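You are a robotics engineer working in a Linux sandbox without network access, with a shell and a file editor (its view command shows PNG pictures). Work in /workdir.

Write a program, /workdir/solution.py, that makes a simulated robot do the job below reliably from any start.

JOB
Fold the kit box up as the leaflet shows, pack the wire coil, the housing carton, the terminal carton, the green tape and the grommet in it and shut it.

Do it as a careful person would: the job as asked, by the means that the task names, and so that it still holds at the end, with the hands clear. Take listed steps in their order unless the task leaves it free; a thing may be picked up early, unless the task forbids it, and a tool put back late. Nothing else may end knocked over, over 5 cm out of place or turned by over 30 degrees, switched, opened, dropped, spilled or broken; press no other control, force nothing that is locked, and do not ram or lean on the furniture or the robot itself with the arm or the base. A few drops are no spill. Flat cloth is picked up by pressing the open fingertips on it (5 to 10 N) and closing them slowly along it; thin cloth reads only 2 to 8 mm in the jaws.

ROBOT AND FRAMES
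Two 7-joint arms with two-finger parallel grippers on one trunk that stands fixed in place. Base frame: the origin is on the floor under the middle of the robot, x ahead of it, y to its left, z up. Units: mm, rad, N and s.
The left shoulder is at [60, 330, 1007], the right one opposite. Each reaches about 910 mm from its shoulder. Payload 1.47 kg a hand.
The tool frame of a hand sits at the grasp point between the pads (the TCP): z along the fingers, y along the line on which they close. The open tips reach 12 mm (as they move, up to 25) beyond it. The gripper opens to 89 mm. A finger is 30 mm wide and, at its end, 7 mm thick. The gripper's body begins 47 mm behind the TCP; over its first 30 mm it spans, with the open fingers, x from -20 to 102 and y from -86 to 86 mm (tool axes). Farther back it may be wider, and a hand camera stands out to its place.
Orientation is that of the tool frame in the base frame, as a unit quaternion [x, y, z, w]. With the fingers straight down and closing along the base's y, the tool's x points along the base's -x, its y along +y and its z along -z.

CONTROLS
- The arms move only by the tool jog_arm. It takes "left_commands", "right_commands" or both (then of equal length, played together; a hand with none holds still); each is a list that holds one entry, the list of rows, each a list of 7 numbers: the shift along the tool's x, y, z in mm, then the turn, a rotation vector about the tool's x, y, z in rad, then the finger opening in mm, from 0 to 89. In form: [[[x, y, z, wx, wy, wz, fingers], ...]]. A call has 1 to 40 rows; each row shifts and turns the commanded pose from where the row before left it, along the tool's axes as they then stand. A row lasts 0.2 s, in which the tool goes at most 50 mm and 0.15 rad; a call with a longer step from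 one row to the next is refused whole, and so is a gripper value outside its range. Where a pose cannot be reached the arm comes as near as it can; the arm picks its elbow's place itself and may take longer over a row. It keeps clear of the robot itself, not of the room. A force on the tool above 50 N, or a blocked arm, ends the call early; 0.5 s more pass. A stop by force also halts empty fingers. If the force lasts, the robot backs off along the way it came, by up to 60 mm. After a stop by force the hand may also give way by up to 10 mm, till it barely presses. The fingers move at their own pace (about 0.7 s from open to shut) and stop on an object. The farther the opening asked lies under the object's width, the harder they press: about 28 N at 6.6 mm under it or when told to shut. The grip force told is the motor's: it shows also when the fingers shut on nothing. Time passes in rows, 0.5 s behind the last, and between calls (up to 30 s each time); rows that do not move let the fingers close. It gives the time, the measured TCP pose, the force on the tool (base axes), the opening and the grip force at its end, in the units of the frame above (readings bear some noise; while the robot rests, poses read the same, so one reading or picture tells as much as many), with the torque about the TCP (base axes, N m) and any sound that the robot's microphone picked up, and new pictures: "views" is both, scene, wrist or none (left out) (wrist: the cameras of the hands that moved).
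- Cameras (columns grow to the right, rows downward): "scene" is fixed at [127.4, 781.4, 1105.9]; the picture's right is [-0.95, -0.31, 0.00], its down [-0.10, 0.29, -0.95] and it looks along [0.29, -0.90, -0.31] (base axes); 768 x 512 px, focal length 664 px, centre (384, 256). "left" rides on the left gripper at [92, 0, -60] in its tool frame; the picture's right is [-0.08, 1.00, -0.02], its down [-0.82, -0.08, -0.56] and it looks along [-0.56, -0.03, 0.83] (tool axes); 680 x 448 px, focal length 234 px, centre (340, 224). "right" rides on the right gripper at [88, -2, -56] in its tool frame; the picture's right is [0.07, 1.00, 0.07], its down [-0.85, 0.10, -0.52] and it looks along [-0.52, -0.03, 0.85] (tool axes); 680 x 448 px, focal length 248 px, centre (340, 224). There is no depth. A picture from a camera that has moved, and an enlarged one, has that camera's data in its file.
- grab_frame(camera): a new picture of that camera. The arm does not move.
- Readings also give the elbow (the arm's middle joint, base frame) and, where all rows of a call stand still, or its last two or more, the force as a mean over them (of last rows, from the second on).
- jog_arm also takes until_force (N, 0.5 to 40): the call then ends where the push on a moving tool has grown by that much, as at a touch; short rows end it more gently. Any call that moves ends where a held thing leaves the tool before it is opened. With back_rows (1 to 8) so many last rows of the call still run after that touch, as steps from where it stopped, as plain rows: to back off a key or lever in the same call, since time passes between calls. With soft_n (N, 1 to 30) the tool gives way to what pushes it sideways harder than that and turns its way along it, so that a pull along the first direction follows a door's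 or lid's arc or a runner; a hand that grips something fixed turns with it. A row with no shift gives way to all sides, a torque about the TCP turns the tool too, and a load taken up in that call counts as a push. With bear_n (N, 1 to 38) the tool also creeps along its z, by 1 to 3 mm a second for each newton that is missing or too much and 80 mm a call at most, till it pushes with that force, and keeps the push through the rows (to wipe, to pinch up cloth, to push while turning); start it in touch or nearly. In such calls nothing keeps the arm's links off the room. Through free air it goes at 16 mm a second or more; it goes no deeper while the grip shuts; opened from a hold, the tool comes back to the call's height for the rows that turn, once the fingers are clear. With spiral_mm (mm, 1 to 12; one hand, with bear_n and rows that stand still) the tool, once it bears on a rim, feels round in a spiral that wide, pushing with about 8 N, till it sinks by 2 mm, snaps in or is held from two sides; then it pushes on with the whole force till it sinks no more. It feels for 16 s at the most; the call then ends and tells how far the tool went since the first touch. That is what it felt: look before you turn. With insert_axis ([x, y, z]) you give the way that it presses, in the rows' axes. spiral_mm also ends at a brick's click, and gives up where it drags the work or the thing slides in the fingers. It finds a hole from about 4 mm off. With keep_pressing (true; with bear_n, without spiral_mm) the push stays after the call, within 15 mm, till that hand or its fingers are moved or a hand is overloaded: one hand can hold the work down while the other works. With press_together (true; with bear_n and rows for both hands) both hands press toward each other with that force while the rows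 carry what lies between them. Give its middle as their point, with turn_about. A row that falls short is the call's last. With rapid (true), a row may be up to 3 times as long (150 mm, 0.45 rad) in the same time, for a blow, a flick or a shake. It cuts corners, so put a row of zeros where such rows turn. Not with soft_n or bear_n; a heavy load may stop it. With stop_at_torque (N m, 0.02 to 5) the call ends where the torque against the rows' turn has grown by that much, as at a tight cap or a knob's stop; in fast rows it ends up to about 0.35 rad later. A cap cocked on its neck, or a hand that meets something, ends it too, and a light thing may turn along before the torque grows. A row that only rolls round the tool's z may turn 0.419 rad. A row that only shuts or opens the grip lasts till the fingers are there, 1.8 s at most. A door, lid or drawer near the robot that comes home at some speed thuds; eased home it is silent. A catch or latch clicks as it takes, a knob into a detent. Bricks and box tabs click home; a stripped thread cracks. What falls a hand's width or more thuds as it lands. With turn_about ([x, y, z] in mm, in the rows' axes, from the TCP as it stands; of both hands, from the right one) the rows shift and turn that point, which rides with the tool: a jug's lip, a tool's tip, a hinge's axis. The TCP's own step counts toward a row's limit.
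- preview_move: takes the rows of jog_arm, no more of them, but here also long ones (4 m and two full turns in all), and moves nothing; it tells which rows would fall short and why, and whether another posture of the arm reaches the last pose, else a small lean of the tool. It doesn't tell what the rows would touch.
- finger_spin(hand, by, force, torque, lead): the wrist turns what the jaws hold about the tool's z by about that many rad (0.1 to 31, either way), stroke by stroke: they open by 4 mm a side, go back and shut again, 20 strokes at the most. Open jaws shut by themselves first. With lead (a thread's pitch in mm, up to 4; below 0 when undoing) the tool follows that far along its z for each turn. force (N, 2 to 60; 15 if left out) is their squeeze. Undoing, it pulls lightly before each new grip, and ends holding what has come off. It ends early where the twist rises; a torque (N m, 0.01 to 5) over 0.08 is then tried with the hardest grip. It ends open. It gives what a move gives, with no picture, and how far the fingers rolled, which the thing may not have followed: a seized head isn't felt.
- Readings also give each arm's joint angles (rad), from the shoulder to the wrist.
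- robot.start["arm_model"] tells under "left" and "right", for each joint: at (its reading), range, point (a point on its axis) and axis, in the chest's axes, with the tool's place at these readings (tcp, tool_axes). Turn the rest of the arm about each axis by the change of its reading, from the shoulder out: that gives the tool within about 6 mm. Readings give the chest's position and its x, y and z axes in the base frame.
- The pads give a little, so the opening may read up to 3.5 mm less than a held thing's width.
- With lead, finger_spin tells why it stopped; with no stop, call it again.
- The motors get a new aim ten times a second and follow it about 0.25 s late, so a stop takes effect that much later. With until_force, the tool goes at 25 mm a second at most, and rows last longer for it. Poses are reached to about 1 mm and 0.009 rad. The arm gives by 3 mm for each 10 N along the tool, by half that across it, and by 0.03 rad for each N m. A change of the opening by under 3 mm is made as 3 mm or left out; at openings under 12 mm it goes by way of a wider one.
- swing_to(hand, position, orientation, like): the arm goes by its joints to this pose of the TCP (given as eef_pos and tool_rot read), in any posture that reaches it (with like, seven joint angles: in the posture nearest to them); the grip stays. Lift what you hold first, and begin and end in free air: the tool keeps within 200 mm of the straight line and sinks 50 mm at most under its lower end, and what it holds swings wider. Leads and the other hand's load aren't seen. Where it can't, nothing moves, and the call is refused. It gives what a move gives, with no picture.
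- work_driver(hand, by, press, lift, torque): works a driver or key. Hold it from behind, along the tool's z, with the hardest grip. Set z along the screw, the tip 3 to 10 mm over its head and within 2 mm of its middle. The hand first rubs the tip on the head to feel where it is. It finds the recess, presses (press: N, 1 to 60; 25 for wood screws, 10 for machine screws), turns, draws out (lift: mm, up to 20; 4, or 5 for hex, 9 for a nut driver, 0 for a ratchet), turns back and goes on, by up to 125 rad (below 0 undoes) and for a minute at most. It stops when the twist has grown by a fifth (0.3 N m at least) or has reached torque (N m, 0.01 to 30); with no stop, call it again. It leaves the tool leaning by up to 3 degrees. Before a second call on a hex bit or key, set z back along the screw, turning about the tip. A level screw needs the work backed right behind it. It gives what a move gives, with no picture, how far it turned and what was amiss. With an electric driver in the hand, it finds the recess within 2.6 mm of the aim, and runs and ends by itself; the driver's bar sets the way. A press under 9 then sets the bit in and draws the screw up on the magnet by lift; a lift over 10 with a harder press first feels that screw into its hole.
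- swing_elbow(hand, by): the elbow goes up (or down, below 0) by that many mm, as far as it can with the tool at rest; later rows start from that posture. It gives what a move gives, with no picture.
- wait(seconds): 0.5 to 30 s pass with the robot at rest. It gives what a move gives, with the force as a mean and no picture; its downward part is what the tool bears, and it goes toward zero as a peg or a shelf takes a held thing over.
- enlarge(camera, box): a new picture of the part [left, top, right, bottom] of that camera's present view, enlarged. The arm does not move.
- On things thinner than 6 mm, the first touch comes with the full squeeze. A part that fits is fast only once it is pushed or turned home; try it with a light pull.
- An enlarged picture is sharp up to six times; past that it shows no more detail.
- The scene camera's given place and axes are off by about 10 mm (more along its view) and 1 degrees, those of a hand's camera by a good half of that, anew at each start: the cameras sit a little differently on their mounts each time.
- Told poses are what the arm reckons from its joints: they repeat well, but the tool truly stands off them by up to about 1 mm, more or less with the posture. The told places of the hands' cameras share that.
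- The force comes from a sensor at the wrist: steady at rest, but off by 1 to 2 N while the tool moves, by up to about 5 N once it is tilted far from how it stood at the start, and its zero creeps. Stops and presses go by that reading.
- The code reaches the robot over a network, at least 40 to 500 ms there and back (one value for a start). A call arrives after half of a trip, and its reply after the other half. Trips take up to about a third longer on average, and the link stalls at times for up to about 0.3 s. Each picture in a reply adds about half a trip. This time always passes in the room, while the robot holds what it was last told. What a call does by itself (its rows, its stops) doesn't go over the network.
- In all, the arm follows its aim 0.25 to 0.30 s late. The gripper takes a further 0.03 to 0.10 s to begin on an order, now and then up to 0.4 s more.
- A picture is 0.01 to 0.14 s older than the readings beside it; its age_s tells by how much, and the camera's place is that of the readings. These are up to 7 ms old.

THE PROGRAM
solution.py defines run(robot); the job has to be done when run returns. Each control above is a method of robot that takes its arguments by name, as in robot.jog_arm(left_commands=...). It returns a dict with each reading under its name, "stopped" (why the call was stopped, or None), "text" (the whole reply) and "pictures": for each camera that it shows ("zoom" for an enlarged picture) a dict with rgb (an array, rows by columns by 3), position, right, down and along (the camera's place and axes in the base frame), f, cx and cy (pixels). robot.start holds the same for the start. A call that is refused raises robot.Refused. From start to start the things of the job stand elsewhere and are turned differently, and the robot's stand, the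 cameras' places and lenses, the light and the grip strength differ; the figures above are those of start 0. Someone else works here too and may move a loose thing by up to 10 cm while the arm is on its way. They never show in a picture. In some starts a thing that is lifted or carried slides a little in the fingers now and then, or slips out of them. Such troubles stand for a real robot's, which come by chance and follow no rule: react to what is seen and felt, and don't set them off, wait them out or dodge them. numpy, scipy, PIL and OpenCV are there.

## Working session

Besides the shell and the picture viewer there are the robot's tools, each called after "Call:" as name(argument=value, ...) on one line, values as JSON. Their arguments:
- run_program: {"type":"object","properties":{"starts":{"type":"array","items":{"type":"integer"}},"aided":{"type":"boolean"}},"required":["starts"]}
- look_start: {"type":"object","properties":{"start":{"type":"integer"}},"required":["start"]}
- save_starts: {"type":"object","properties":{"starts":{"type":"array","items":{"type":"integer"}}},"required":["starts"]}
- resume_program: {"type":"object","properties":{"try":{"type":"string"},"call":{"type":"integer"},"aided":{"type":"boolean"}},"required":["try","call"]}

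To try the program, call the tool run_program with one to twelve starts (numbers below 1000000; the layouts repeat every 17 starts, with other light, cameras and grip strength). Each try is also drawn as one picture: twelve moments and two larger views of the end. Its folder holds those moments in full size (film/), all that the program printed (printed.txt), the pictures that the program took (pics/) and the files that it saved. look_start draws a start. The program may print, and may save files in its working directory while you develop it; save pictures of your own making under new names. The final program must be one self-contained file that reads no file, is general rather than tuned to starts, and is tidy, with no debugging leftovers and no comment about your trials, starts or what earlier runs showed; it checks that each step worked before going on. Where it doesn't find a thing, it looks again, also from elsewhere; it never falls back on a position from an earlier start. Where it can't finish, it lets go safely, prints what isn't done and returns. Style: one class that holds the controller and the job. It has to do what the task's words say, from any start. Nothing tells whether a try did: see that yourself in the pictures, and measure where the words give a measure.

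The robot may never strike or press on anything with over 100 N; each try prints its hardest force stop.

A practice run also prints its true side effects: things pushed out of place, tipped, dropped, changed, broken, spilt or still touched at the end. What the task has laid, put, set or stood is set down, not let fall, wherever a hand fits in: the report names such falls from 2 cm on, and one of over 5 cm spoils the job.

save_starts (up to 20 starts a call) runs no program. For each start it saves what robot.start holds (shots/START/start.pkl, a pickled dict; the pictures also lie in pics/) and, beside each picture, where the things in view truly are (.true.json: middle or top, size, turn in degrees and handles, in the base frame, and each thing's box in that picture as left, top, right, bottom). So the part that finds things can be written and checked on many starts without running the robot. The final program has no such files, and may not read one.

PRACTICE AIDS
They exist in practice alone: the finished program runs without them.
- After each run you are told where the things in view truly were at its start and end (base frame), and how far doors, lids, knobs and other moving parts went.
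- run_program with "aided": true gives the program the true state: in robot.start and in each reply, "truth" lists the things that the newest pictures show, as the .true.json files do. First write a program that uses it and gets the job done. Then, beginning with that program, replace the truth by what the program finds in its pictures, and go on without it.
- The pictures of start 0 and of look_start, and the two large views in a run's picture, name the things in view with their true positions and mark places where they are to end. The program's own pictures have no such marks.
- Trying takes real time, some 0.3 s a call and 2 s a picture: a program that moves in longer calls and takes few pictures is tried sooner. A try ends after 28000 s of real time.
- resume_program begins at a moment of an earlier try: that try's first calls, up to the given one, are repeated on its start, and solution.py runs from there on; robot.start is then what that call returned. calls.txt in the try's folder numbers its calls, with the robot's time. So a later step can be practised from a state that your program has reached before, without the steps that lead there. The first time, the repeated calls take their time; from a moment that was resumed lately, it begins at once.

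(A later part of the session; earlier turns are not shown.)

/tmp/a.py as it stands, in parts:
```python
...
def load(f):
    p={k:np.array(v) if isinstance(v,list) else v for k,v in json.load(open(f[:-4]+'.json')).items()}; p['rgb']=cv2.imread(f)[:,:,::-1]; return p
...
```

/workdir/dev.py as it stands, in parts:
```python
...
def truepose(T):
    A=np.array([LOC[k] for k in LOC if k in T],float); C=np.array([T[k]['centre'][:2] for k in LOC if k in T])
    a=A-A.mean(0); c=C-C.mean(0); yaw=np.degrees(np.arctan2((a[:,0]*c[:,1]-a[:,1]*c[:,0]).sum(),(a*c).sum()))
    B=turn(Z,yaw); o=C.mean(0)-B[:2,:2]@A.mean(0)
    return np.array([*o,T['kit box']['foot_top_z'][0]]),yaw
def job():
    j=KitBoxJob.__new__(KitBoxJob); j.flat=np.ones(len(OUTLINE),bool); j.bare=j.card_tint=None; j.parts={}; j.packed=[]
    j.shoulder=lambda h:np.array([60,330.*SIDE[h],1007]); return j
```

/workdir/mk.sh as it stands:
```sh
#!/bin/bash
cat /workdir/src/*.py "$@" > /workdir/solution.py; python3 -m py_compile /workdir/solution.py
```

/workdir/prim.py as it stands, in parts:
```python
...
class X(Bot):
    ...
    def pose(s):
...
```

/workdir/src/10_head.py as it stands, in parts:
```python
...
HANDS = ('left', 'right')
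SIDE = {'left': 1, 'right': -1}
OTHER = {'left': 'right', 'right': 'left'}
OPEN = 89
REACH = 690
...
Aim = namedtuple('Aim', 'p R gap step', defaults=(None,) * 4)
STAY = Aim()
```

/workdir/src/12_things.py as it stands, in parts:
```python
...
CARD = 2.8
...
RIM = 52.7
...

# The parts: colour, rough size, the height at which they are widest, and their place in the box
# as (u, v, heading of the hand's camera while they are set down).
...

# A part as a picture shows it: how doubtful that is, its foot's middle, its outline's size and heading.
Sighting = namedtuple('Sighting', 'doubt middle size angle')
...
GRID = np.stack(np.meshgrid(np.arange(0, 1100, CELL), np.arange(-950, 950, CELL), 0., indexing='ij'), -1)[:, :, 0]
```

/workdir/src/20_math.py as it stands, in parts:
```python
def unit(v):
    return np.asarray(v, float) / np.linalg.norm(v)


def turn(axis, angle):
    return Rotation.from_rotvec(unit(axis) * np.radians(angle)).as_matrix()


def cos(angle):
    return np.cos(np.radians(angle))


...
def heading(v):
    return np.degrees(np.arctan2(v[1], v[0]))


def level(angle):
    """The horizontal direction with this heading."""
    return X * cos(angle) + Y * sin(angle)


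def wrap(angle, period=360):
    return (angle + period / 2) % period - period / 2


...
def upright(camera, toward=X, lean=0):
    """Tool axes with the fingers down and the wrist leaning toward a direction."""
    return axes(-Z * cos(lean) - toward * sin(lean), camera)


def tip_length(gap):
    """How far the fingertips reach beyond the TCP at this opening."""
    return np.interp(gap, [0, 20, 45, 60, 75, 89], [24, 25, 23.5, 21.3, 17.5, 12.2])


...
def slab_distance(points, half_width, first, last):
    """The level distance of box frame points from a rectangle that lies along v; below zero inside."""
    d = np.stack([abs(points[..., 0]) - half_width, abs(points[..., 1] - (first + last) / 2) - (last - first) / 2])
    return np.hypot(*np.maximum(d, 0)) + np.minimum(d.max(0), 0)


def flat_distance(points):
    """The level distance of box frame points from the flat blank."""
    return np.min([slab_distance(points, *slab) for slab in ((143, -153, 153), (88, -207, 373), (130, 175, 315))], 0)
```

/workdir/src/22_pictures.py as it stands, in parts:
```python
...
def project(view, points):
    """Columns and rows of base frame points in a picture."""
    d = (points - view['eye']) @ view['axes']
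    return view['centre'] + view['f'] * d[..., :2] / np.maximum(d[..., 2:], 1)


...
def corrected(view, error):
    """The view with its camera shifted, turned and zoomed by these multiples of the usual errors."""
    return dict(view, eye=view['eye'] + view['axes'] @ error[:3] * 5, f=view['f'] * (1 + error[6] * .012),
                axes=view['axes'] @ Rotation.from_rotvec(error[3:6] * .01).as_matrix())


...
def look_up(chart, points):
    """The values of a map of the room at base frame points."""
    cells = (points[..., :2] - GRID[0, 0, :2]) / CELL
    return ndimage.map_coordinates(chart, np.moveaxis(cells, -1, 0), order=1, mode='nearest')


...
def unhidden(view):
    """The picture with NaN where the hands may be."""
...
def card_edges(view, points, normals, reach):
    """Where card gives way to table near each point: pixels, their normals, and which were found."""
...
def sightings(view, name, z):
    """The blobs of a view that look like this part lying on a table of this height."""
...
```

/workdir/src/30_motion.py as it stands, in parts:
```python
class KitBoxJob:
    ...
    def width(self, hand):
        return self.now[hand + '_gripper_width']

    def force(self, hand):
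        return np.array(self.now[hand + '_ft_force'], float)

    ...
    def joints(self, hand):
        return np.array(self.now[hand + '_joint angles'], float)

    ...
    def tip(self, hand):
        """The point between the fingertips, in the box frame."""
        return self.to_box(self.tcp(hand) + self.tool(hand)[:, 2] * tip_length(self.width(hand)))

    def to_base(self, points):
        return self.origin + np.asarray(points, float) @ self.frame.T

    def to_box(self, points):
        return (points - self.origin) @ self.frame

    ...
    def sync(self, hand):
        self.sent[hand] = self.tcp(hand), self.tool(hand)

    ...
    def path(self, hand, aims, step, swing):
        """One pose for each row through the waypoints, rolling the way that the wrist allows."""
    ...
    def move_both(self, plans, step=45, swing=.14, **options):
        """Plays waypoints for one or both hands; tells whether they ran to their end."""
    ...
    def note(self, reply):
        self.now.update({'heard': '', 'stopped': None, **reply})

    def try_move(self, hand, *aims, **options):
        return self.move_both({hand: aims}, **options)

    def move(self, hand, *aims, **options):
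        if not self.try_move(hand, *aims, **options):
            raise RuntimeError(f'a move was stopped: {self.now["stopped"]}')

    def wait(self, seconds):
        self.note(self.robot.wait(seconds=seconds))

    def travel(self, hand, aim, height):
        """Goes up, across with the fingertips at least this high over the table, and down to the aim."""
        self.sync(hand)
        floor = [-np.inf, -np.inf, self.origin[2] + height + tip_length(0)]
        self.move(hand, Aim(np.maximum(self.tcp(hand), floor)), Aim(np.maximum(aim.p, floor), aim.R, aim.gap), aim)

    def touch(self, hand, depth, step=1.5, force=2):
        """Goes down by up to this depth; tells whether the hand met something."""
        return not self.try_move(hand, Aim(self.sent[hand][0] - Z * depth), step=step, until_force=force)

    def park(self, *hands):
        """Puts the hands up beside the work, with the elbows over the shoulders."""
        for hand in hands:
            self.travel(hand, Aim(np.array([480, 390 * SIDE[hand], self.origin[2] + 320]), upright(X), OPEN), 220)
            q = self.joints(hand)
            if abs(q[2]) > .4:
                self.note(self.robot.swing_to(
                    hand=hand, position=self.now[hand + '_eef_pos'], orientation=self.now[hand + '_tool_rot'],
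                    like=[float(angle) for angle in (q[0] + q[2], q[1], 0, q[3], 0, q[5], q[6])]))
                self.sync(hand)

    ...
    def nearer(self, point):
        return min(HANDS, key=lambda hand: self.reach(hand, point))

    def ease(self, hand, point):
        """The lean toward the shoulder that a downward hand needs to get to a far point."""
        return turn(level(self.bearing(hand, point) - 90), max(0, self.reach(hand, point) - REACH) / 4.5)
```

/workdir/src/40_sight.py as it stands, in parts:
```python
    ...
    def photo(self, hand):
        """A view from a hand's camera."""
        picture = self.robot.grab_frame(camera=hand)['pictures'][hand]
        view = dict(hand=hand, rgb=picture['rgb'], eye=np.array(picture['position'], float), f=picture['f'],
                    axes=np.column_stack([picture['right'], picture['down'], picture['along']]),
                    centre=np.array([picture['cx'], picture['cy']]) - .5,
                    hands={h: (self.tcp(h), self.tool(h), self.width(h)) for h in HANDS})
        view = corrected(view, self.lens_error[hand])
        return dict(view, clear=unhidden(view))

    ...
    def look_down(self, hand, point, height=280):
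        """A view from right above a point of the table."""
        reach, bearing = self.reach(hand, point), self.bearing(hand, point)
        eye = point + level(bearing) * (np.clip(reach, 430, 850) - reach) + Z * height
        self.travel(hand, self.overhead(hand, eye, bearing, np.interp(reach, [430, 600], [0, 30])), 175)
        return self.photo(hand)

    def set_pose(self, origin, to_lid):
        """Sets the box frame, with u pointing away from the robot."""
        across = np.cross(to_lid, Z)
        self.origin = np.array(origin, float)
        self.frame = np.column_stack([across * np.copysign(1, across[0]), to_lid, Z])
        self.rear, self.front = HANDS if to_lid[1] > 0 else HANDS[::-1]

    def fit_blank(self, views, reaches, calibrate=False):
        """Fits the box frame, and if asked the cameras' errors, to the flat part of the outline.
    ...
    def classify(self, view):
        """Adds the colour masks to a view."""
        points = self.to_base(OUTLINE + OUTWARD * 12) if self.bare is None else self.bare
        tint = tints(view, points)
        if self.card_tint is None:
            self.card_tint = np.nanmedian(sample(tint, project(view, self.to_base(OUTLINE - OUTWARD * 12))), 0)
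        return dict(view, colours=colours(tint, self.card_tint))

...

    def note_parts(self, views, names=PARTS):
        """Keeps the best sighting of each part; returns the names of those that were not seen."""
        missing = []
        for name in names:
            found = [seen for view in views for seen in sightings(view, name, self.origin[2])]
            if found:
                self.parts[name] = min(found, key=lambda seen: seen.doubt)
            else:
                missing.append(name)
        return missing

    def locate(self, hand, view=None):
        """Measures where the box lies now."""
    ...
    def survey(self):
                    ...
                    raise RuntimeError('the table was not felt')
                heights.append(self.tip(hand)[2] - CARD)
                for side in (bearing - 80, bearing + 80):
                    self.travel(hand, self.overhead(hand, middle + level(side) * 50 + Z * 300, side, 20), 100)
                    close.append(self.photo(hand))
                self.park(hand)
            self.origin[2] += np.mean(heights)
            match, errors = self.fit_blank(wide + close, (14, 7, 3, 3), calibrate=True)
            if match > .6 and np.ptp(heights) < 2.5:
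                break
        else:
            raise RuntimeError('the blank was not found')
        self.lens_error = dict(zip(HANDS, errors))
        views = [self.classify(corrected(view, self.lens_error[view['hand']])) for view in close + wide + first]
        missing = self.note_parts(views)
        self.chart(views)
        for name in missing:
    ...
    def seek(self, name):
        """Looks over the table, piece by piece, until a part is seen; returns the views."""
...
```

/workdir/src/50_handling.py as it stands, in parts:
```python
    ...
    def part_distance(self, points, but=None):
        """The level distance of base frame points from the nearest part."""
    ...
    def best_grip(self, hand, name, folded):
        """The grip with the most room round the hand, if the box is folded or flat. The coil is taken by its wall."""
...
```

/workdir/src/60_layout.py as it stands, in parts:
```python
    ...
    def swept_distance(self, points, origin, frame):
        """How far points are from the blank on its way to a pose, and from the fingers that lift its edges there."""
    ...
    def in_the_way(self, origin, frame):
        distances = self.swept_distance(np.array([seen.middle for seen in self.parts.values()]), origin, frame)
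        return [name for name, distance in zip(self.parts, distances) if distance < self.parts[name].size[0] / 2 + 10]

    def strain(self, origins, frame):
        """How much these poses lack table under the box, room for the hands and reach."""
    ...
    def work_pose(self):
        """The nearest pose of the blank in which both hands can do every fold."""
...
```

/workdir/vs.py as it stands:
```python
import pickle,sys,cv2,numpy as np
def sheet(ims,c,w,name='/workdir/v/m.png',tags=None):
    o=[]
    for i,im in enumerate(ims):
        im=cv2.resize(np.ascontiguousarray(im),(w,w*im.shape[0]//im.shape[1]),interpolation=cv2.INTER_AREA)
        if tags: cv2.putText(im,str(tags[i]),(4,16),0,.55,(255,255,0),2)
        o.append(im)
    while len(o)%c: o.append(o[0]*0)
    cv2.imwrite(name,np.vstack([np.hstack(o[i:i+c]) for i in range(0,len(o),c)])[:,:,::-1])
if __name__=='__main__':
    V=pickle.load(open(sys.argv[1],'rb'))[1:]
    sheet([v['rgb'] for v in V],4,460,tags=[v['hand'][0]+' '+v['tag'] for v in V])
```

View /workdir/v/m.png

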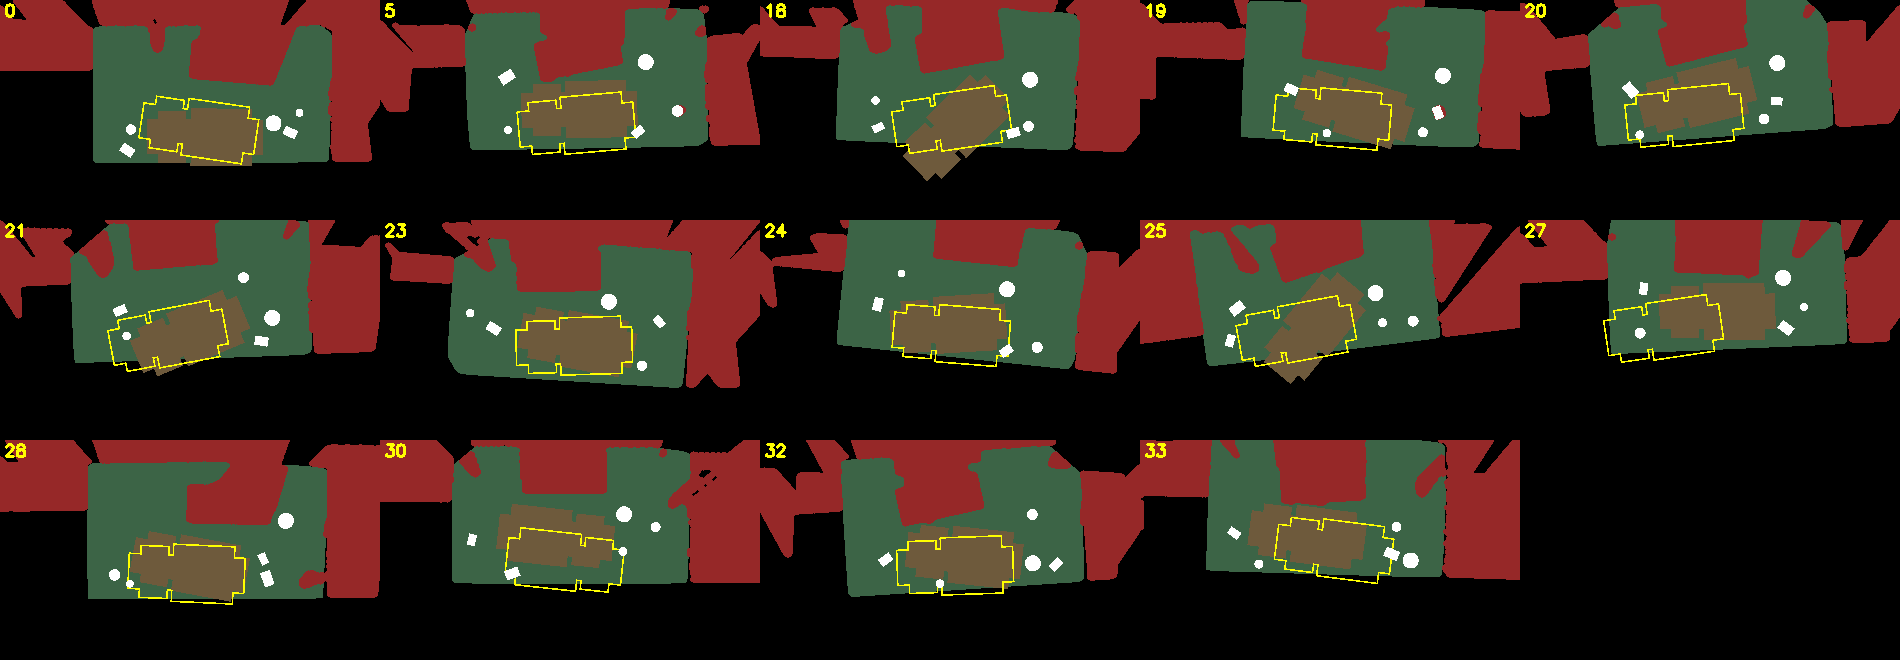

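```bash
cd /workdir && cat >> src/50_handling.py <<'EOF'

    def inspect(self, name):
        """Looks at a part from right above it, and at its neighbours; returns the hand that looked."""
        for _ in range(5):
            expected = self.parts[name].middle
            hand = self.nearer(expected)
            self.park(OTHER[hand])
            view = self.classify(self.look_down(hand, expected))
            self.note_parts([view], doubt=1)
            if self.note_parts([view], [name]):
                self.seek(name)
            elif np.linalg.norm(self.parts[name].middle - expected) < 20:
                return hand
        raise RuntimeError(f'the {name} does not keep still')

    def footing(self, point):
        """The top of the table or of the card at this place."""
        return np.array([*point[:2], self.origin[2] + CARD * (flat_distance(self.to_box(point)) < 0)])

    def headroom(self, start, end):
        """The height that clears everything between two places."""
        way = self.to_box(np.linspace(start, end, 30))
        if not self.folded:
            return 45
        return np.max(np.interp(way[:, 1], [60, 230], [RIM + 14, 165]) * (slab_distance(way, 90, -95, 315) < 70),
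                      initial=45)

    def take(self, hand, name, grip):
        """Closes the hand on a part; returns the TCP's place from the part's foot, or None at a miss."""
        foot = self.footing(self.parts[name].middle)
        clearance = PARTS[name].grip_height + 15 * abs(grip.R[2, 0]) + grip.width / 2 * abs(grip.R[2, 1])
        tcp = np.array([*grip.spot[:2], foot[2] + clearance]) - grip.R[:, 2] * tip_length(grip.width)
        self.travel(hand, Aim(tcp + Z * 36, grip.R, grip.gap), self.headroom(self.tcp(hand), tcp) + 40)
        if self.touch(hand, 36, step=5, force=4):
            self.move(hand, Aim(self.tcp(hand) + Z * 1.5))
            if self.tcp(hand)[2] > tcp[2] + 8:
                return None
        for squeeze in (4, 7.5, 11):
            self.move(hand, Aim(gap=grip.width - squeeze), STAY)
            if self.holds(hand):
                return self.sent[hand][0] - foot if abs(self.width(hand) - grip.width) < 8 else None
        return None

    def holds(self, hand):
        return self.now[hand + '_grip_force'] > 8

    def set_down(self, hand, tcp, R):
        """Carries what the hand holds to a pose and lowers it till it stands; tells whether it is still held."""
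        self.sync(hand)
        start = self.tcp(hand)
        up = Z * self.headroom(start, tcp)
        if not (self.try_move(hand, Aim(start + up), Aim(tcp + up, R), Aim(tcp + Z * 60), step=30) and self.holds(hand)):
            return False
        if not (self.touch(hand, 54, step=5, force=3) or self.touch(hand, 14, force=2.5)):
            return False
        return True

    def transfer(self, name, destination):
        """Takes a part and sets it down; destination gives its new middle and turn for a hand and a grip."""
        hand = self.inspect(name)
        grip = self.best_grip(hand, name, self.folded)
        middle, angle = destination(hand, grip)
        held = self.take(hand, name, grip)
        done = False
        if held is not None:
            change = self.ease(hand, middle) @ turn(Z, angle)
            done = self.set_down(hand, self.footing(middle) + change @ held, change @ grip.R)
        self.sync(hand)
        self.move(hand, Aim(gap=self.width(hand) + 8), STAY)
        self.move(hand, Aim(self.tcp(hand) + Z * 65), step=20)
        if done:
            self.parts[name] = self.parts[name]._replace(middle=middle, angle=self.parts[name].angle + angle)
        return done
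EOF
cat >> src/60_layout.py <<'EOF'

    def free_spot(self, hand, name, origin, frame):
        """A place near a part where it is easy to take and clear of the box and of its way to this pose."""
        seen = self.parts[name]
        cells, radius = GRID + Z * self.origin[2], seen.size[0] / 2
        reach = self.reach(hand, cells)
        slack = np.min([self.inland - radius - 25, self.room - 120, reach - 370, REACH - 20 - reach,
                        self.swept_distance(cells, origin, frame) - radius - 25,
                        slab_distance((cells - origin) @ frame, 90, 150, 315) - 110,
                        self.part_distance(cells, name) - radius - 40], 0)
        merit = 20 * slack.clip(max=0) - np.linalg.norm(cells - seen.middle, axis=-1)
        return cells[np.unravel_index(merit.argmax(), merit.shape)]

    def set_aside(self, name, origin, frame):
        self.transfer(name, lambda hand, grip: (self.free_spot(hand, name, origin, frame), 0))

    def drag(self, origin, frame):
        """Slides the blank to a pose under the fingertips of both hands."""
        places = {self.rear: 75 * V, self.front: -170 * V}

        def fingers(z, step=None):
            return {hand: [self.aim(place + Z * z, upright(U, unit(place), 25), 0, step)]
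                    for hand, place in places.items()}

        self.park(self.front)
        for hand, (aim,) in fingers(110).items():
            self.travel(hand, aim, 110)
        self.move_both(fingers(15))
        self.move_both(fingers(CARD - 4, 3))
        start, to_lid = self.origin, self.frame[:, 1]
        angle = wrap(heading(frame[:, 1]) - heading(to_lid))
        plans = {hand: [] for hand in HANDS}
        for t in np.linspace(.1, 1, 10):
            self.set_pose(start + (origin - start) * t, turn(Z, angle * t) @ to_lid)
            for hand, aims in fingers(CARD - 4, 8).items():
                plans[hand] += aims
        self.move_both(plans)
        self.move_both({hand: [Aim(self.tcp(hand) + Z * 110)] for hand in HANDS}, step=20)

    def measure(self):
        """Locates the box from above its lid."""
        self.travel(self.rear, self.aim([0, 250, 190], upright(-V, V, 35), OPEN), 100)
        self.locate(self.rear)

    def lay_out(self):
        """Moves parts aside and slides the blank to where it can be folded."""
        origin, frame = self.work_pose()
        for _ in range(14):
            blocking = self.in_the_way(origin, frame)
            if blocking:
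                self.set_aside(blocking[0], origin, frame)
                continue
            self.park(self.front)
            self.measure()
            if np.linalg.norm(self.origin - origin) < 6 and self.frame[:, 1] @ frame[:, 1] > cos(2):
                return
            if not self.in_the_way(origin, frame):
                self.drag(origin, frame)
        raise RuntimeError('the blank could not be brought into reach')
EOF
python3 - <<'EOF'
p='/workdir/src/40_sight.py'; s=open(p).read()
s=s.replace("def note_parts(self, views, names=PARTS):","def note_parts(self, views, names=PARTS, doubt=4):")
s=s.replace("""sightings(view, name, self.origin[2])]
""","""sightings(view, name, self.origin[2])
                     if seen.doubt < doubt and (self.inland is None or look_up(self.inland, seen.middle[None]) > -5)]
""")
s=s.replace("""        picture = self.robot.grab_frame""","""        self.wait(.5)
        picture = self.robot.grab_frame""")
s=s.replace("if match > .6 and","if match > .5 and")
open(p,'w').write(s)
p='/workdir/src/12_things.py'; s=open(p).read()
a=s.index("# The parts:"); b=s.index("# A part as a picture")
s=s[:a]+'''# The parts: colour, rough size, the heights of their widest outline and of the fingertips that take
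# them, and their place in the box as (u, v, heading of the hand's camera while they are set down).
Part = namedtuple('Part', 'colour size widest grip_height slot')
PARTS = {'wire coil': Part('red', (79, 77, 17), 9, 2, (-39, 41, -45)),
         'housing carton': Part('white', (70, 48, 30), 30, 6, (40, 45, -90)),
         'terminal carton': Part('yellow', (62, 42, 26), 26, 6, (-45, -40, 0)),
         'green tape': Part('green', (54, 54, 19), 19, 3, (45, -45, 0)),
         'grommet': Part('black', (41, 41, 26), 6, 2, (0, -20, 0))}

'''+s[b:]
open(p,'w').write(s)
p='/workdir/src/30_motion.py'; s=open(p).read()
s=s.replace("""            self.travel(hand, Aim(np.array([480, 390 * SIDE[hand], self.origin[2] + 320]), upright(X), OPEN), 220)
""","""            place = np.array([480, 390 * SIDE[hand], self.origin[2] + 320])
            if np.linalg.norm(self.tcp(hand) - place) > 20:
                self.travel(hand, Aim(place, upright(X), OPEN), 220)
""")
open(p,'w').write(s)
EOF
cat > exp/h.py <<'EOF'


import pickle, traceback, time, os
np.set_printoptions(precision=1, suppress=True, linewidth=220)
SH={'left side':'LS','right side':'RS','left front ear':'lfe','right front ear':'rfe','left back ear':'lbe','right back ear':'rbe','front wall':'FW','wall top':'top','inner wall':'in','back wall':'BW','lid':'lid','lid flap':'flap','left lid wing':'lw','right lid wing':'rw'}
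LOG=open('log.txt','w')
def log(*a): print(*a,file=LOG,flush=True)
class Spy:
    def __init__(s,r,n=0): s.r=r; s.n=n; s.start=r.start; s.Refused=r.Refused; s.T={}; s.live={}; s.ey=0; s.fmax=0; s.take(r.start)
    def take(s,r):
        if 'truth' in r: s.live={t['name']:t for t in r['truth']}; s.T.update(s.live)
        if 'right_elbow' in r: s.ey=min(s.ey,r['right_elbow'][1])
    def __getattr__(s,k):
        def f(**kw):
            s.n+=1; r=getattr(s.r,k)(**kw); s.take(r)
            if r.get('stopped') and 'changed by as much' not in r['text'] or r.get('heard'): log('   !',s.n,r.get('stopped'),r.get('heard'))
            return r
        return f
def show(j,tag,h=None):
    S=j.robot; last=j.__dict__.setdefault('last',{}); ch={k:v['now'] for k,v in sorted(S.live.items()) if 'now' in v and abs(v['now']-last.get(k,0))>1.5}; last.update(ch); t=S.live.get('kit box')
    log('%d t%.0f'%(S.n,j.now['time_s']),tag,*((h[0],j.tip(h),j.force(h)@j.frame,'w%.1f/%.0f'%(j.width(h),j.now[h+'_grip_force'])) if h else ()),' '.join('%s %.0f'%(SH[k[8:]],v) for k,v in ch.items()),
        *(('box',j.to_box(np.array(t['centre']))[:2],'%.1f'%wrap(t['yaw']+90-heading(j.frame[:,1]),180),'T%d'%t['tilt'] if t['tilt'] else '') if t else ()))
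def trace(name,extra=None):
    f=getattr(KitBoxJob,name)
    def g(j,*a,**k):
        r=f(j,*a,**k); h=a[0] if a and isinstance(a[0],str) and a[0] in HANDS else None
        show(j,'  '+name+' '+' '.join(x for x in a if isinstance(x,str) and x not in HANDS)+(' '+str(extra(j,r,*a,**k)) if extra else ''),h); return r
    setattr(KitBoxJob,name,g)
def parterr(j,n):
    t=j.robot.T.get(n); s=j.parts.get(n)
    return s and '%s %s d%.1f'%(s.middle[:2].round(),np.array(s.size).round(),s.doubt)+(' err %s %s'%((s.middle-t['centre'])[:2],'T%d'%t['tilt'] if t.get('tilt') else '') if t else '')
trace('fit_blank',lambda j,r,*a,**k:'%.2f %s'%(r[0],r[1].ravel() if len(r[1]) else ''))
trace('inspect',lambda j,r,n:parterr(j,n)); trace('seek'); trace('drag')
trace('take',lambda j,r,h,n,g:'%s room%.0f w%.1f'%(r,g.room,g.width)); trace('set_down',lambda j,r,h,tcp,*a:'%s dz%.1f'%(r,j.tcp(h)[2]-tcp[2])); trace('transfer',lambda j,r,n,*a:'%s %s'%(r,parterr(j,n)))
trace('work_pose',lambda j,r:'%s %.0f -> %s %.0f strain %.0f'%(j.origin,heading(j.frame[:,1])-90,r[0],heading(r[1][:,1])-90,j.strain(r[0][None],r[1])[0]))
trace('survey',lambda j,r:'dz %.1f '%(j.origin[2]-j.robot.T.get('kit box',{}).get('foot_top_z',[0])[0])+' | '.join(parterr(j,n) or '-' for n in PARTS))
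VIEWS=[]
_photo=KitBoxJob.photo
def photo(j,h):
    v=_photo(j,h); VIEWS.append(dict({k:x for k,x in v.items() if k!='clear'},n=j.robot.n,truth=dict(j.robot.live),origin=j.origin.copy(),frame=j.frame.copy(),flat=j.flat.copy())); return v
KitBoxJob.photo=photo
def play(robot,steps,resume=None):
    S=Spy(robot)
    if resume:
        j=KitBoxJob.__new__(KitBoxJob); d=pickle.load(open(resume,'rb')); S.n=d.pop('n'); S.T=dict(d.pop('T'),**S.T); j.__dict__.update(d,robot=S); j.note(robot.start)
    else: j=KitBoxJob(S)
    done=[]
    try:
        for s in steps:
            (getattr(j,s) if isinstance(s,str) else lambda:s(j))(); name=s if isinstance(s,str) else s.__name__
            show(j,'== '+name); done.append('%s:%d'%(name,S.n))
            pickle.dump(dict(j.__dict__,robot=None,n=S.n,T=S.T,parts={k:tuple(v) for k,v in j.parts.items()},now={k:v for k,v in j.now.items() if k!='pictures'}),open('state_%s.pkl'%name,'wb'))
    except Exception as e:
        log(traceback.format_exc()); print('FAILED',S.n,repr(e)[:200],[f.name for f in traceback.extract_tb(e.__traceback__)][1:])
        for h in HANDS: show(j,'fail',h); log(j.joints(h))
    pickle.dump(VIEWS,open('views.pkl','wb')); print(*done,'elbow %.0f'%S.ey); return j
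EOF
sed -i "s/j.__dict__.update(d,robot=S); j.note/j.__dict__.update(d,robot=S,parts={k:Sighting(*v) for k,v in d['parts'].items()}); j.note/" exp/h.py
cat > exp/r.py <<'EOF'
def run(robot):
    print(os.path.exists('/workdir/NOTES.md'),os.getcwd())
    play(robot,['survey','lay_out'])
EOF
./mk.sh exp/h.py exp/r.py; cat v/pack.txt
```

```text
(no output)
```

Call:
run_program(starts=[18,19,25], aided=true)

```text
start 18: the program ran to its end; ended at 334 s after 158 calls; force stops 0; side effects: none; picture: runs/051_start18/film.png
truly, at the start (base frame, mm): kit box middle [516.0, -93.0, 744.0], turned 45.0 degrees; wire coil middle [699.0, -403.0, 751.0]; kit box inside top [515.0, -92.0, 746.0], turned 45.0 degrees; housing carton middle [433.0, -319.0, 758.0], turned 107.0 degrees; terminal carton middle [460.0, 356.0, 756.0], turned -65.0 degrees; green tape middle [466.0, -395.0, 752.0], turned -146.0 degrees; grommet middle [595.0, 370.0, 755.0], turned -174.0 degrees; kit box right back ear middle [514.0, 76.0, 744.0], turned to 0.0 degrees (shut 90.0, open 0.0); kit box right lid wing middle [422.0, 155.0, 744.0], turned to 0.0 degrees (shut 90.0, open 0.0); kit box back wall middle [430.0, -6.0, 744.0], turned to -0.0 degrees (shut 90.0, open 0.0); kit box lid middle [348.0, 77.0, 744.0], turned to -0.0 degrees (shut 90.0, open 0.0); kit box left front ear middle [518.0, -263.0, 744.0], turned to -0.0 degrees (shut 90.0, open 0.0); kit box right side middle [600.0, -11.0, 744.0], turned to 0.0 degrees (shut 90.0, open 0.0); kit box lid flap middle [270.0, 158.0, 744.0], turned to -0.0 degrees (shut 90.0, open 0.0); kit box left lid wing middle [270.0, 5.0, 744.0], turned to 0.0 degrees (shut 90.0, open 0.0); kit box left back ear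 middle [347.0, -88.0, 744.0], turned to 0.0 degrees (shut 90.0, open 0.0)
truly, at the end (base frame, mm): kit box middle [508.0, -94.0, 744.0], turned 10.0 degrees; wire coil middle [699.0, -403.0, 751.0]; kit box inside top [508.0, -92.0, 746.0], turned 10.0 degrees; housing carton middle [570.0, -397.0, 758.0], turned 107.0 degrees; terminal carton middle [460.0, 356.0, 756.0], turned -65.0 degrees; green tape middle [466.0, -395.0, 752.0], turned -146.0 degrees; grommet middle [595.0, 370.0, 755.0], turned -174.0 degrees; kit box lid middle [465.0, 142.0, 744.0], turned to -0.0 degrees (shut 90.0, open 0.0); kit box lid flap middle [444.0, 252.0, 744.0], turned to 0.0 degrees (shut 90.0, open 0.0); kit box right lid wing middle [570.0, 164.0, 744.0], turned to 0.0 degrees (shut 90.0, open 0.0); kit box left lid wing middle [359.0, 126.0, 744.0], turned to 0.0 degrees (shut 90.0, open 0.0); kit box back wall middle [486.0, 27.0, 744.0], turned to 0.0 degrees (shut 90.0, open 0.0); kit box right back ear middle [601.0, 47.0, 744.0], turned to 0.0 degrees (shut 90.0, open 0.0); kit box left back ear middle [371.0, 5.0, 744.0], turned to 0.0 degrees (shut 90.0, open 0.0); kit box right side middle [623.0, -73.0, 744.0], turned to 0.0 degrees (shut 90.0, open 0.0); kit box inner wall middle [541.0, -270.0, 744.0], turned to 0.0 degrees (shut 90.0, open 0.0)
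truly, parts that move: kit box right back ear turns from 90 (shut) to 0 (open) degrees: 0 at the start, 0 to 0 on the way, 0 at the end; kit box right lid wing turns from 90 (shut) to 0 (open) degrees: 0 at the start, 0 to 0 on the way, 0 at the end; kit box back wall turns from 90 (shut) to 0 (open) degrees: -0 at the start, -0 to -0 on the way, 0 at the end; kit box lid turns from 90 (shut) to 0 (open) degrees: -0 at the start, -0 to -0 on the way, -0 at the end; kit box left front ear turns from 90 (shut) to 0 (open) degrees: -0 at the start, -0 to -0 on the way, 0 at the end; kit box right side turns from 90 (shut) to 0 (open) degrees: 0 at the start, 0 to 0 on the way, 0 at the end; kit box lid flap turns from 90 (shut) to 0 (open) degrees: -0 at the start, -0 to -0 on the way, 0 at the end; kit box left lid wing turns from 90 (shut) to 0 (open) degrees: 0 at the start, 0 to 0 on the way, 0 at the end
True /workdir/runs/051_start18
survey:31 lay_out:158 elbow -482

start 19: the program ran to its end; ended at 26 s after 13 calls; force stops 0; side effects: none; picture: runs/051_start19/film.png
truly, at the start (base frame, mm): kit box middle [533.0, -202.0, 735.0], turned -17.0 degrees; wire coil middle [719.0, -567.0, 742.0]; kit box inside top [533.0, -201.0, 737.0], turned -17.0 degrees; housing carton middle [651.0, 191.0, 749.0], turned 66.0 degrees; terminal carton middle [534.0, -542.0, 747.0], turned 20.0 degrees; green tape middle [436.0, -467.0, 743.0], turned 23.0 degrees; grommet middle [432.0, 13.0, 748.0], turned -151.0 degrees; kit box left back ear middle [456.0, -52.0, 735.0], turned to 0.0 degrees (shut 90.0, open 0.0); kit box left lid wing middle [500.0, 61.0, 735.0], turned to 0.0 degrees (shut 90.0, open 0.0); kit box back wall middle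 [568.0, -85.0, 735.0], turned to -0.0 degrees (shut 90.0, open 0.0); kit box lid middle [602.0, 27.0, 735.0], turned to 0.0 degrees (shut 90.0, open 0.0); kit box left side middle [420.0, -168.0, 735.0], turned to 0.0 degrees (shut 90.0, open 0.0); kit box lid flap middle [634.0, 135.0, 735.0], turned to 0.0 degrees (shut 90.0, open 0.0); kit box right lid wing middle [705.0, -1.0, 735.0], turned to 0.0 degrees (shut 90.0, open 0.0); kit box right back ear middle [680.0, -119.0, 735.0], turned to 0.0 degrees (shut 90.0, open 0.0); kit box inner wall middle [481.0, -374.0, 735.0], turned to 0.0 degrees (shut 90.0, open 0.0)
truly, at the end (base frame, mm): kit box middle [533.0, -202.0, 735.0], turned -17.0 degrees; wire coil middle [719.0, -567.0, 742.0]; kit box inside top [533.0, -201.0, 737.0], turned -17.0 degrees; housing carton middle [651.0, 191.0, 749.0], turned 66.0 degrees; terminal carton middle [534.0, -542.0, 747.0], turned 20.0 degrees; green tape middle [436.0, -467.0, 743.0], turned 23.0 degrees; grommet middle [432.0, 13.0, 748.0], turned -151.0 degrees; kit box back wall middle [568.0, -85.0, 735.0], turned to -0.0 degrees (shut 90.0, open 0.0); kit box right side middle [645.0, -236.0, 735.0], turned to 0.0 degrees (shut 90.0, open 0.0); kit box left side middle [420.0, -168.0, 735.0], turned to 0.0 degrees (shut 90.0, open 0.0); kit box front wall middle [497.0, -319.0, 735.0], turned to -0.0 degrees (shut 90.0, open 0.0); kit box right back ear middle [680.0, -119.0, 735.0], turned to 0.0 degrees (shut 90.0, open 0.0); kit box left back ear middle [456.0, -52.0, 735.0], turned to 0.0 degrees (shut 90.0, open 0.0); kit box wall top middle [489.0, -347.0, 735.0], turned to -0.0 degrees (shut 90.0, open 0.0); kit box right front ear middle [609.0, -353.0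, 735.0], turned to -0.0 degrees (shut 90.0, open 0.0); kit box left front ear middle [385.0, -286.0, 735.0], turned to -0.0 degrees (shut 90.0, open 0.0)
truly, parts that move: kit box left back ear turns from 90 (shut) to 0 (open) degrees: 0 at the start, 0 to 0 on the way, 0 at the end; kit box left lid wing turns from 90 (shut) to 0 (open) degrees: 0 at the start, 0 to 0 on the way, 0 at the end; kit box back wall turns from 90 (shut) to 0 (open) degrees: -0 at the start, -0 to -0 on the way, -0 at the end; kit box lid turns from 90 (shut) to 0 (open) degrees: 0 at the start, 0 to 0 on the way, 0 at the end; kit box left side turns from 90 (shut) to 0 (open) degrees: 0 at the start, 0 to 0 on the way, 0 at the end; kit box lid flap turns from 90 (shut) to 0 (open) degrees: 0 at the start, 0 to 0 on the way, 0 at the end; kit box right lid wing turns from 90 (shut) to 0 (open) degrees: 0 at the start, 0 to 0 on the way, 0 at the end; kit box right back ear turns from 90 (shut) to 0 (open) degrees: 0 at the start, 0 to 0 on the way, 0 at the end
True /workdir/runs/051_start19
FAILED 13 RuntimeError('a move was stopped: the left arm fell short by 116 mm') ['g', 'survey', 'travel', 'move']
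elbow -309

start 25: the program ran to its end; ended at 186 s after 83 calls; force stops 0; side effects: none; picture: runs/051_start25/film.png
truly, at the start (base frame, mm): kit box middle [621.0, 25.0, 740.0], turned 50.0 degrees; wire coil middle [732.0, -230.0, 748.0]; kit box inside top [619.0, 26.0, 742.0], turned 50.0 degrees; housing carton middle [656.0, 462.0, 753.0], turned -53.0 degrees; terminal carton middle [494.0, 496.0, 752.0], turned 165.0 degrees; green tape middle [592.0, -418.0, 748.0], turned -101.0 degrees; grommet middle [584.0, -265.0, 753.0], turned -11.0 degrees; kit box lid middle [438.0, 180.0, 740.0], turned to -0.0 degrees (shut 90.0, open 0.0); kit box left lid wing middle [366.0, 100.0, 740.0], turned to 0.0 degrees (shut 90.0, open 0.0); kit box back wall middle [528.0, 104.0, 740.0], turned to -0.0 degrees (shut 90.0, open 0.0); kit box lid flap middle [353.0, 252.0, 740.0], turned to 0.0 degrees (shut 90.0, open 0.0); kit box right lid wing middle [505.0, 263.0, 740.0], turned to 0.0 degrees (shut 90.0, open 0.0); kit box left back ear middle [452.0, 14.0, 740.0], turned to 0.0 degrees (shut 90.0, open 0.0); kit box right back ear middle [604.0, 193.0, 740.0], turned to 0.0 degrees (shut 90.0, open 0.0); kit box left side middle [545.0, -65.0, 740.0], turned to 0.0 degrees (shut 90.0, open 0.0); kit box right side middle [697.0, 114.0, 740.0], turned to 0.0 degrees (shut 90.0, open 0.0)
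truly, at the end (base frame, mm): kit box middle [622.0, 25.0, 741.0], turned 50.0 degrees; wire coil middle [732.0, -230.0, 748.0]; kit box inside top [621.0, 26.0, 742.0], turned 50.0 degrees; housing carton middle [656.0, 462.0, 753.0], turned -53.0 degrees; terminal carton middle [494.0, 496.0, 752.0], turned 165.0 degrees; green tape middle [592.0, -418.0, 748.0], turned -101.0 degrees; grommet middle [584.0, -265.0, 753.0], turned -11.0 degrees; kit box right lid wing middle [506.0, 263.0, 741.0], turned to 0.0 degrees (shut 90.0, open 0.0); kit box lid flap middle [354.0, 252.0, 740.0], turned to 0.0 degrees (shut 90.0, open 0.0); kit box lid middle [440.0, 179.0, 741.0], turned to -0.0 degrees (shut 90.0, open 0.0); kit box right back ear middle [605.0, 193.0, 741.0], turned to 0.0 degrees (shut 90.0, open 0.0); kit box back wall middle [529.0, 104.0, 741.0], turned to 0.0 degrees (shut 90.0, open 0.0); kit box left front ear middle [640.0, -144.0, 741.0], turned to 0.0 degrees (shut 90.0, open 0.0); kit box left lid wing middle [368.0, 100.0, 741.0], turned to -0.0 degrees (shut 90.0, open 0.0); spray bottle middle [862.0, 398.0, 874.0], turned -99.0 degrees
truly, parts that move: kit box lid turns from 90 (shut) to 0 (open) degrees: -0 at the start, -0 to -0 on the way, -0 at the end; kit box left lid wing turns from 90 (shut) to 0 (open) degrees: 0 at the start, 0 to 0 on the way, -0 at the end; kit box back wall turns from 90 (shut) to 0 (open) degrees: -0 at the start, -0 to -0 on the way, 0 at the end; kit box lid flap turns from 90 (shut) to 0 (open) degrees: 0 at the start, 0 to 0 on the way, 0 at the end; kit box right lid wing turns from 90 (shut) to 0 (open) degrees: 0 at the start, 0 to 0 on the way, 0 at the end; kit box left back ear turns from 90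 (shut) to 0 (open) degrees: 0 at the start, 0 to 0 on the way, 0 at the end; kit box right back ear turns from 90 (shut) to 0 (open) degrees: 0 at the start, 0 to 0 on the way, 0 at the end; kit box left side turns from 90 (shut) to 0 (open) degrees: 0 at the start, 0 to 0 on the way, 0 at the end
True /workdir/runs/051_start25
FAILED 83 RuntimeError('the blank was not found') ['g', 'survey']
elbow -491
```

```bash
cd /workdir && for s in 18 25; do echo == $s; cut -c1-330 runs/051_start$s/log.txt | head -34; done; cat v/pack.txt
```

```text
== 18
31 t65   fit_blank  0.61 [-0.1  0.3 -1.9  0.2  0.   1.2 -0.3  0.1 -0.2 -1.2 -0.   0.7  0.1  0.1]  box [-0.  -0.2] 0.6 
31 t65   survey  dz 0.3 [ 698. -402.] [83. 79.] d0.5 err [-1.4  1. ]  | [ 433. -319.] [68. 47.] d0.4 err [-0.4  0.4]  | [456. 353.] [61. 41.] d0.6 err [-4.4 -2.8]  | [ 466. -392.] [60. 56.] d0.6 err [-0.   2.9]  | [594. 370.] [39. 38.] d0.4 err [-0.9 -0.2]   box [-0.  -0.2] 0.6 
31 t65 == survey  box [-0.  -0.2] 0.6 
31 t65   work_pose  [515.8 -92.8 743.3] 44 -> [505.8 -92.8 743.3] 8 strain 2  box [-0.  -0.2] 0.6 
34 t68   inspect housing carton [ 431. -319.] [67. 47.] d0.4 err [-1.6  0.3]   box [-0.  -0.2] 0.6 
38 t77   take housing carton [ 0.   0.  29.3] room39 w46.7 r [-217.  -101.     6.2] [-0.1  0.3  0.4] w44.5/18  box [-0.  -0.2] 0.6 
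41 t84   set_down  True dz0.6 r [-173.  -253.6    6.4] [-0.7 -0.3  0.7] w44.5/18  box [-0.  -0.2] 0.6 
43 t87   transfer housing carton True [ 570. -395.] [67. 47.] d0.4 err [0. 2.]   box [-0.  -0.2] 0.6 
47 t94   fit_blank  0.74   box [-0.  -0.4] 0.6 
53 t112   drag   box [13.8 -3.2] 20.6 
57 t118   fit_blank  0.06   box [5.5 0.1] 17.5 
57 t118   fit_blank  0.71   box [-0.6 -0.8] -0.1 
63 t135   drag   box [11.7 -3.9] 13.6 
67 t142   fit_blank  0.56   box [-0.9 -1.6] -0.2 
67 t142   fit_blank  0.74   box [-0.9 -1.4] -0.2 
73 t157   drag   box [ 5.6 -4. ] 7.6 
77 t164   fit_blank  0.67   box [-0.3 -1.3] 0.3 
83 t178   drag   box [ 2.8 -2.6] 4.6 
87 t186   fit_blank  0.71   box [-0.5 -0.6] -0.1 
93 t199   drag   box [ 2.7 -3.6] 3.6 
98 t208   fit_blank  0.69   box [-0.4 -1.4] -0.0 
104 t221   drag   box [ 2.8 -2.6] 3.6 
108 t228   fit_blank  0.68   box [-0.6 -0.8] 0.1 
114 t242   drag   box [ 2.8 -2.6] 3.6 
118 t249   fit_blank  0.67   box [-0.6 -0.8] 0.5 
124 t263   drag   box [ 1.8 -2.5] 2.6 
128 t271   fit_blank  0.69   box [-0.6 -1.5] 0.1 
134 t285   drag   box [ 2.  -1.5] 2.6 
138 t292   fit_blank  0.69   box [-0.9 -1. ] 0.2 
144 t306   drag   box [ 2.  -1.5] 2.6 
148 t313   fit_blank  0.69   box [-0.6 -0.6] 0.5 
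154 t327   drag   box [ 2.  -1.5] 1.6 
158 t334   fit_blank  0.69   box [-0.8 -1.2] -0.4 
158 t334 == lay_out  box [-0.8 -1.2] -0.4 
== 25
32 t69   fit_blank  0.20 [ 0.5  0.  -0.4 -0.1 -0.9  0.3  1.4  0.9  0.5  1.1  0.9  0.3 -0.9 -0.1]  box [1.6 1.9] 0.1 
57 t126   fit_blank  0.23 [ 0.5 -0.4 -0.6 -0.6 -0.8  0.3  1.7  0.9  0.5  0.9  0.9  0.2 -0.9  0.1]  box [1.  0.6] 0.1 
83 t186   fit_blank  0.21 [ 0.6 -0.2 -0.4 -0.4 -1.   0.4  1.5  1.   0.5  1.   0.9  0.2 -0.8  0.1]  box [1.7 1.6] 0.1 
Traceback (most recent call last):
  File "solution.py", line 907, in play
    (getattr(j,s) if isinstance(s,str) else lambda:s(j))(); name=s if isinstance(s,str) else s.__name__
    ~~~~~~~~~~~~~~~~~~~~~~~~~~~~~~~~~~~~~~~~~~~~~~~~~~~~^^
  File "solution.py", line 883, in g
    r=f(j,*a,**k); h=a[0] if a and isinstance(a[0],str) and a[0] in HANDS else None
  File "solution.py", line 620, in survey
    raise RuntimeError('the blank was not found')
RuntimeError: the blank was not found

83 t186 fail l [187.6 346.5 307.8] [-0.2  0.1  0. ] w88.9/0  box [1.7 1.6] 0.1 
[ 0.2 -0.2 -0.3  2.  -0.1  1.3 -0.1]
83 t186 fail r [-408.6 -156.   308.6] [-0.3 -0.4  0.3] w88.9/0  box [1.7 1.6] 0.1 
[-0.3 -0.2  0.1  2.   0.   1.4 -0.2]
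```

```bash
cd /workdir && cat > t11.py <<'EOF'
from dev import *
W=pickle.load(open('runs/%s/views.pkl'%sys.argv[1],'rb')); idx=[int(a) for a in sys.argv[2:]]; ims=[]
j=job(); V_=[dict(W[i],clear=unhidden(W[i])) for i in idx]; T={}
for v in W[:idx[-1]+1]: T.update(v['truth'])
o,yaw=truepose(T); j.set_pose(o,level(yaw+90)); m,err=j.fit_blank(V_,(14,7,3,3),True); print(m,err,j.origin-o)
for v in V_:
    v=corrected(v,err[HANDS.index(v['hand'])]); P=j.to_base(OUTLINE); N=OUTWARD@j.frame.T; P[:,2]+=CARD*(((v['eye']-P)*N).sum(1)<0)
    px,ac,ok=card_edges(v,P,N,6); q=project(v,P); im=v['rgb'].copy()
    for a,b,k in zip(q,px,ok):
        cv2.line(im,tuple(a.astype(int)),tuple((a+(b-a)*8*k).astype(int)),(255,0,0) if k else (0,0,255),1)
    ims.append(im)
sheet(ims,3,640)
EOF
python3 t11.py 051_start25 2 3 4 5 6 7
```

```text
0.2037037037037037 [[ 0.53  0.01 -0.33 -0.09 -0.93  0.34  1.41]
 [ 0.92  0.47  1.15  0.91  0.33 -0.88 -0.15]] [ 0.05 -2.03  0.  ]
```

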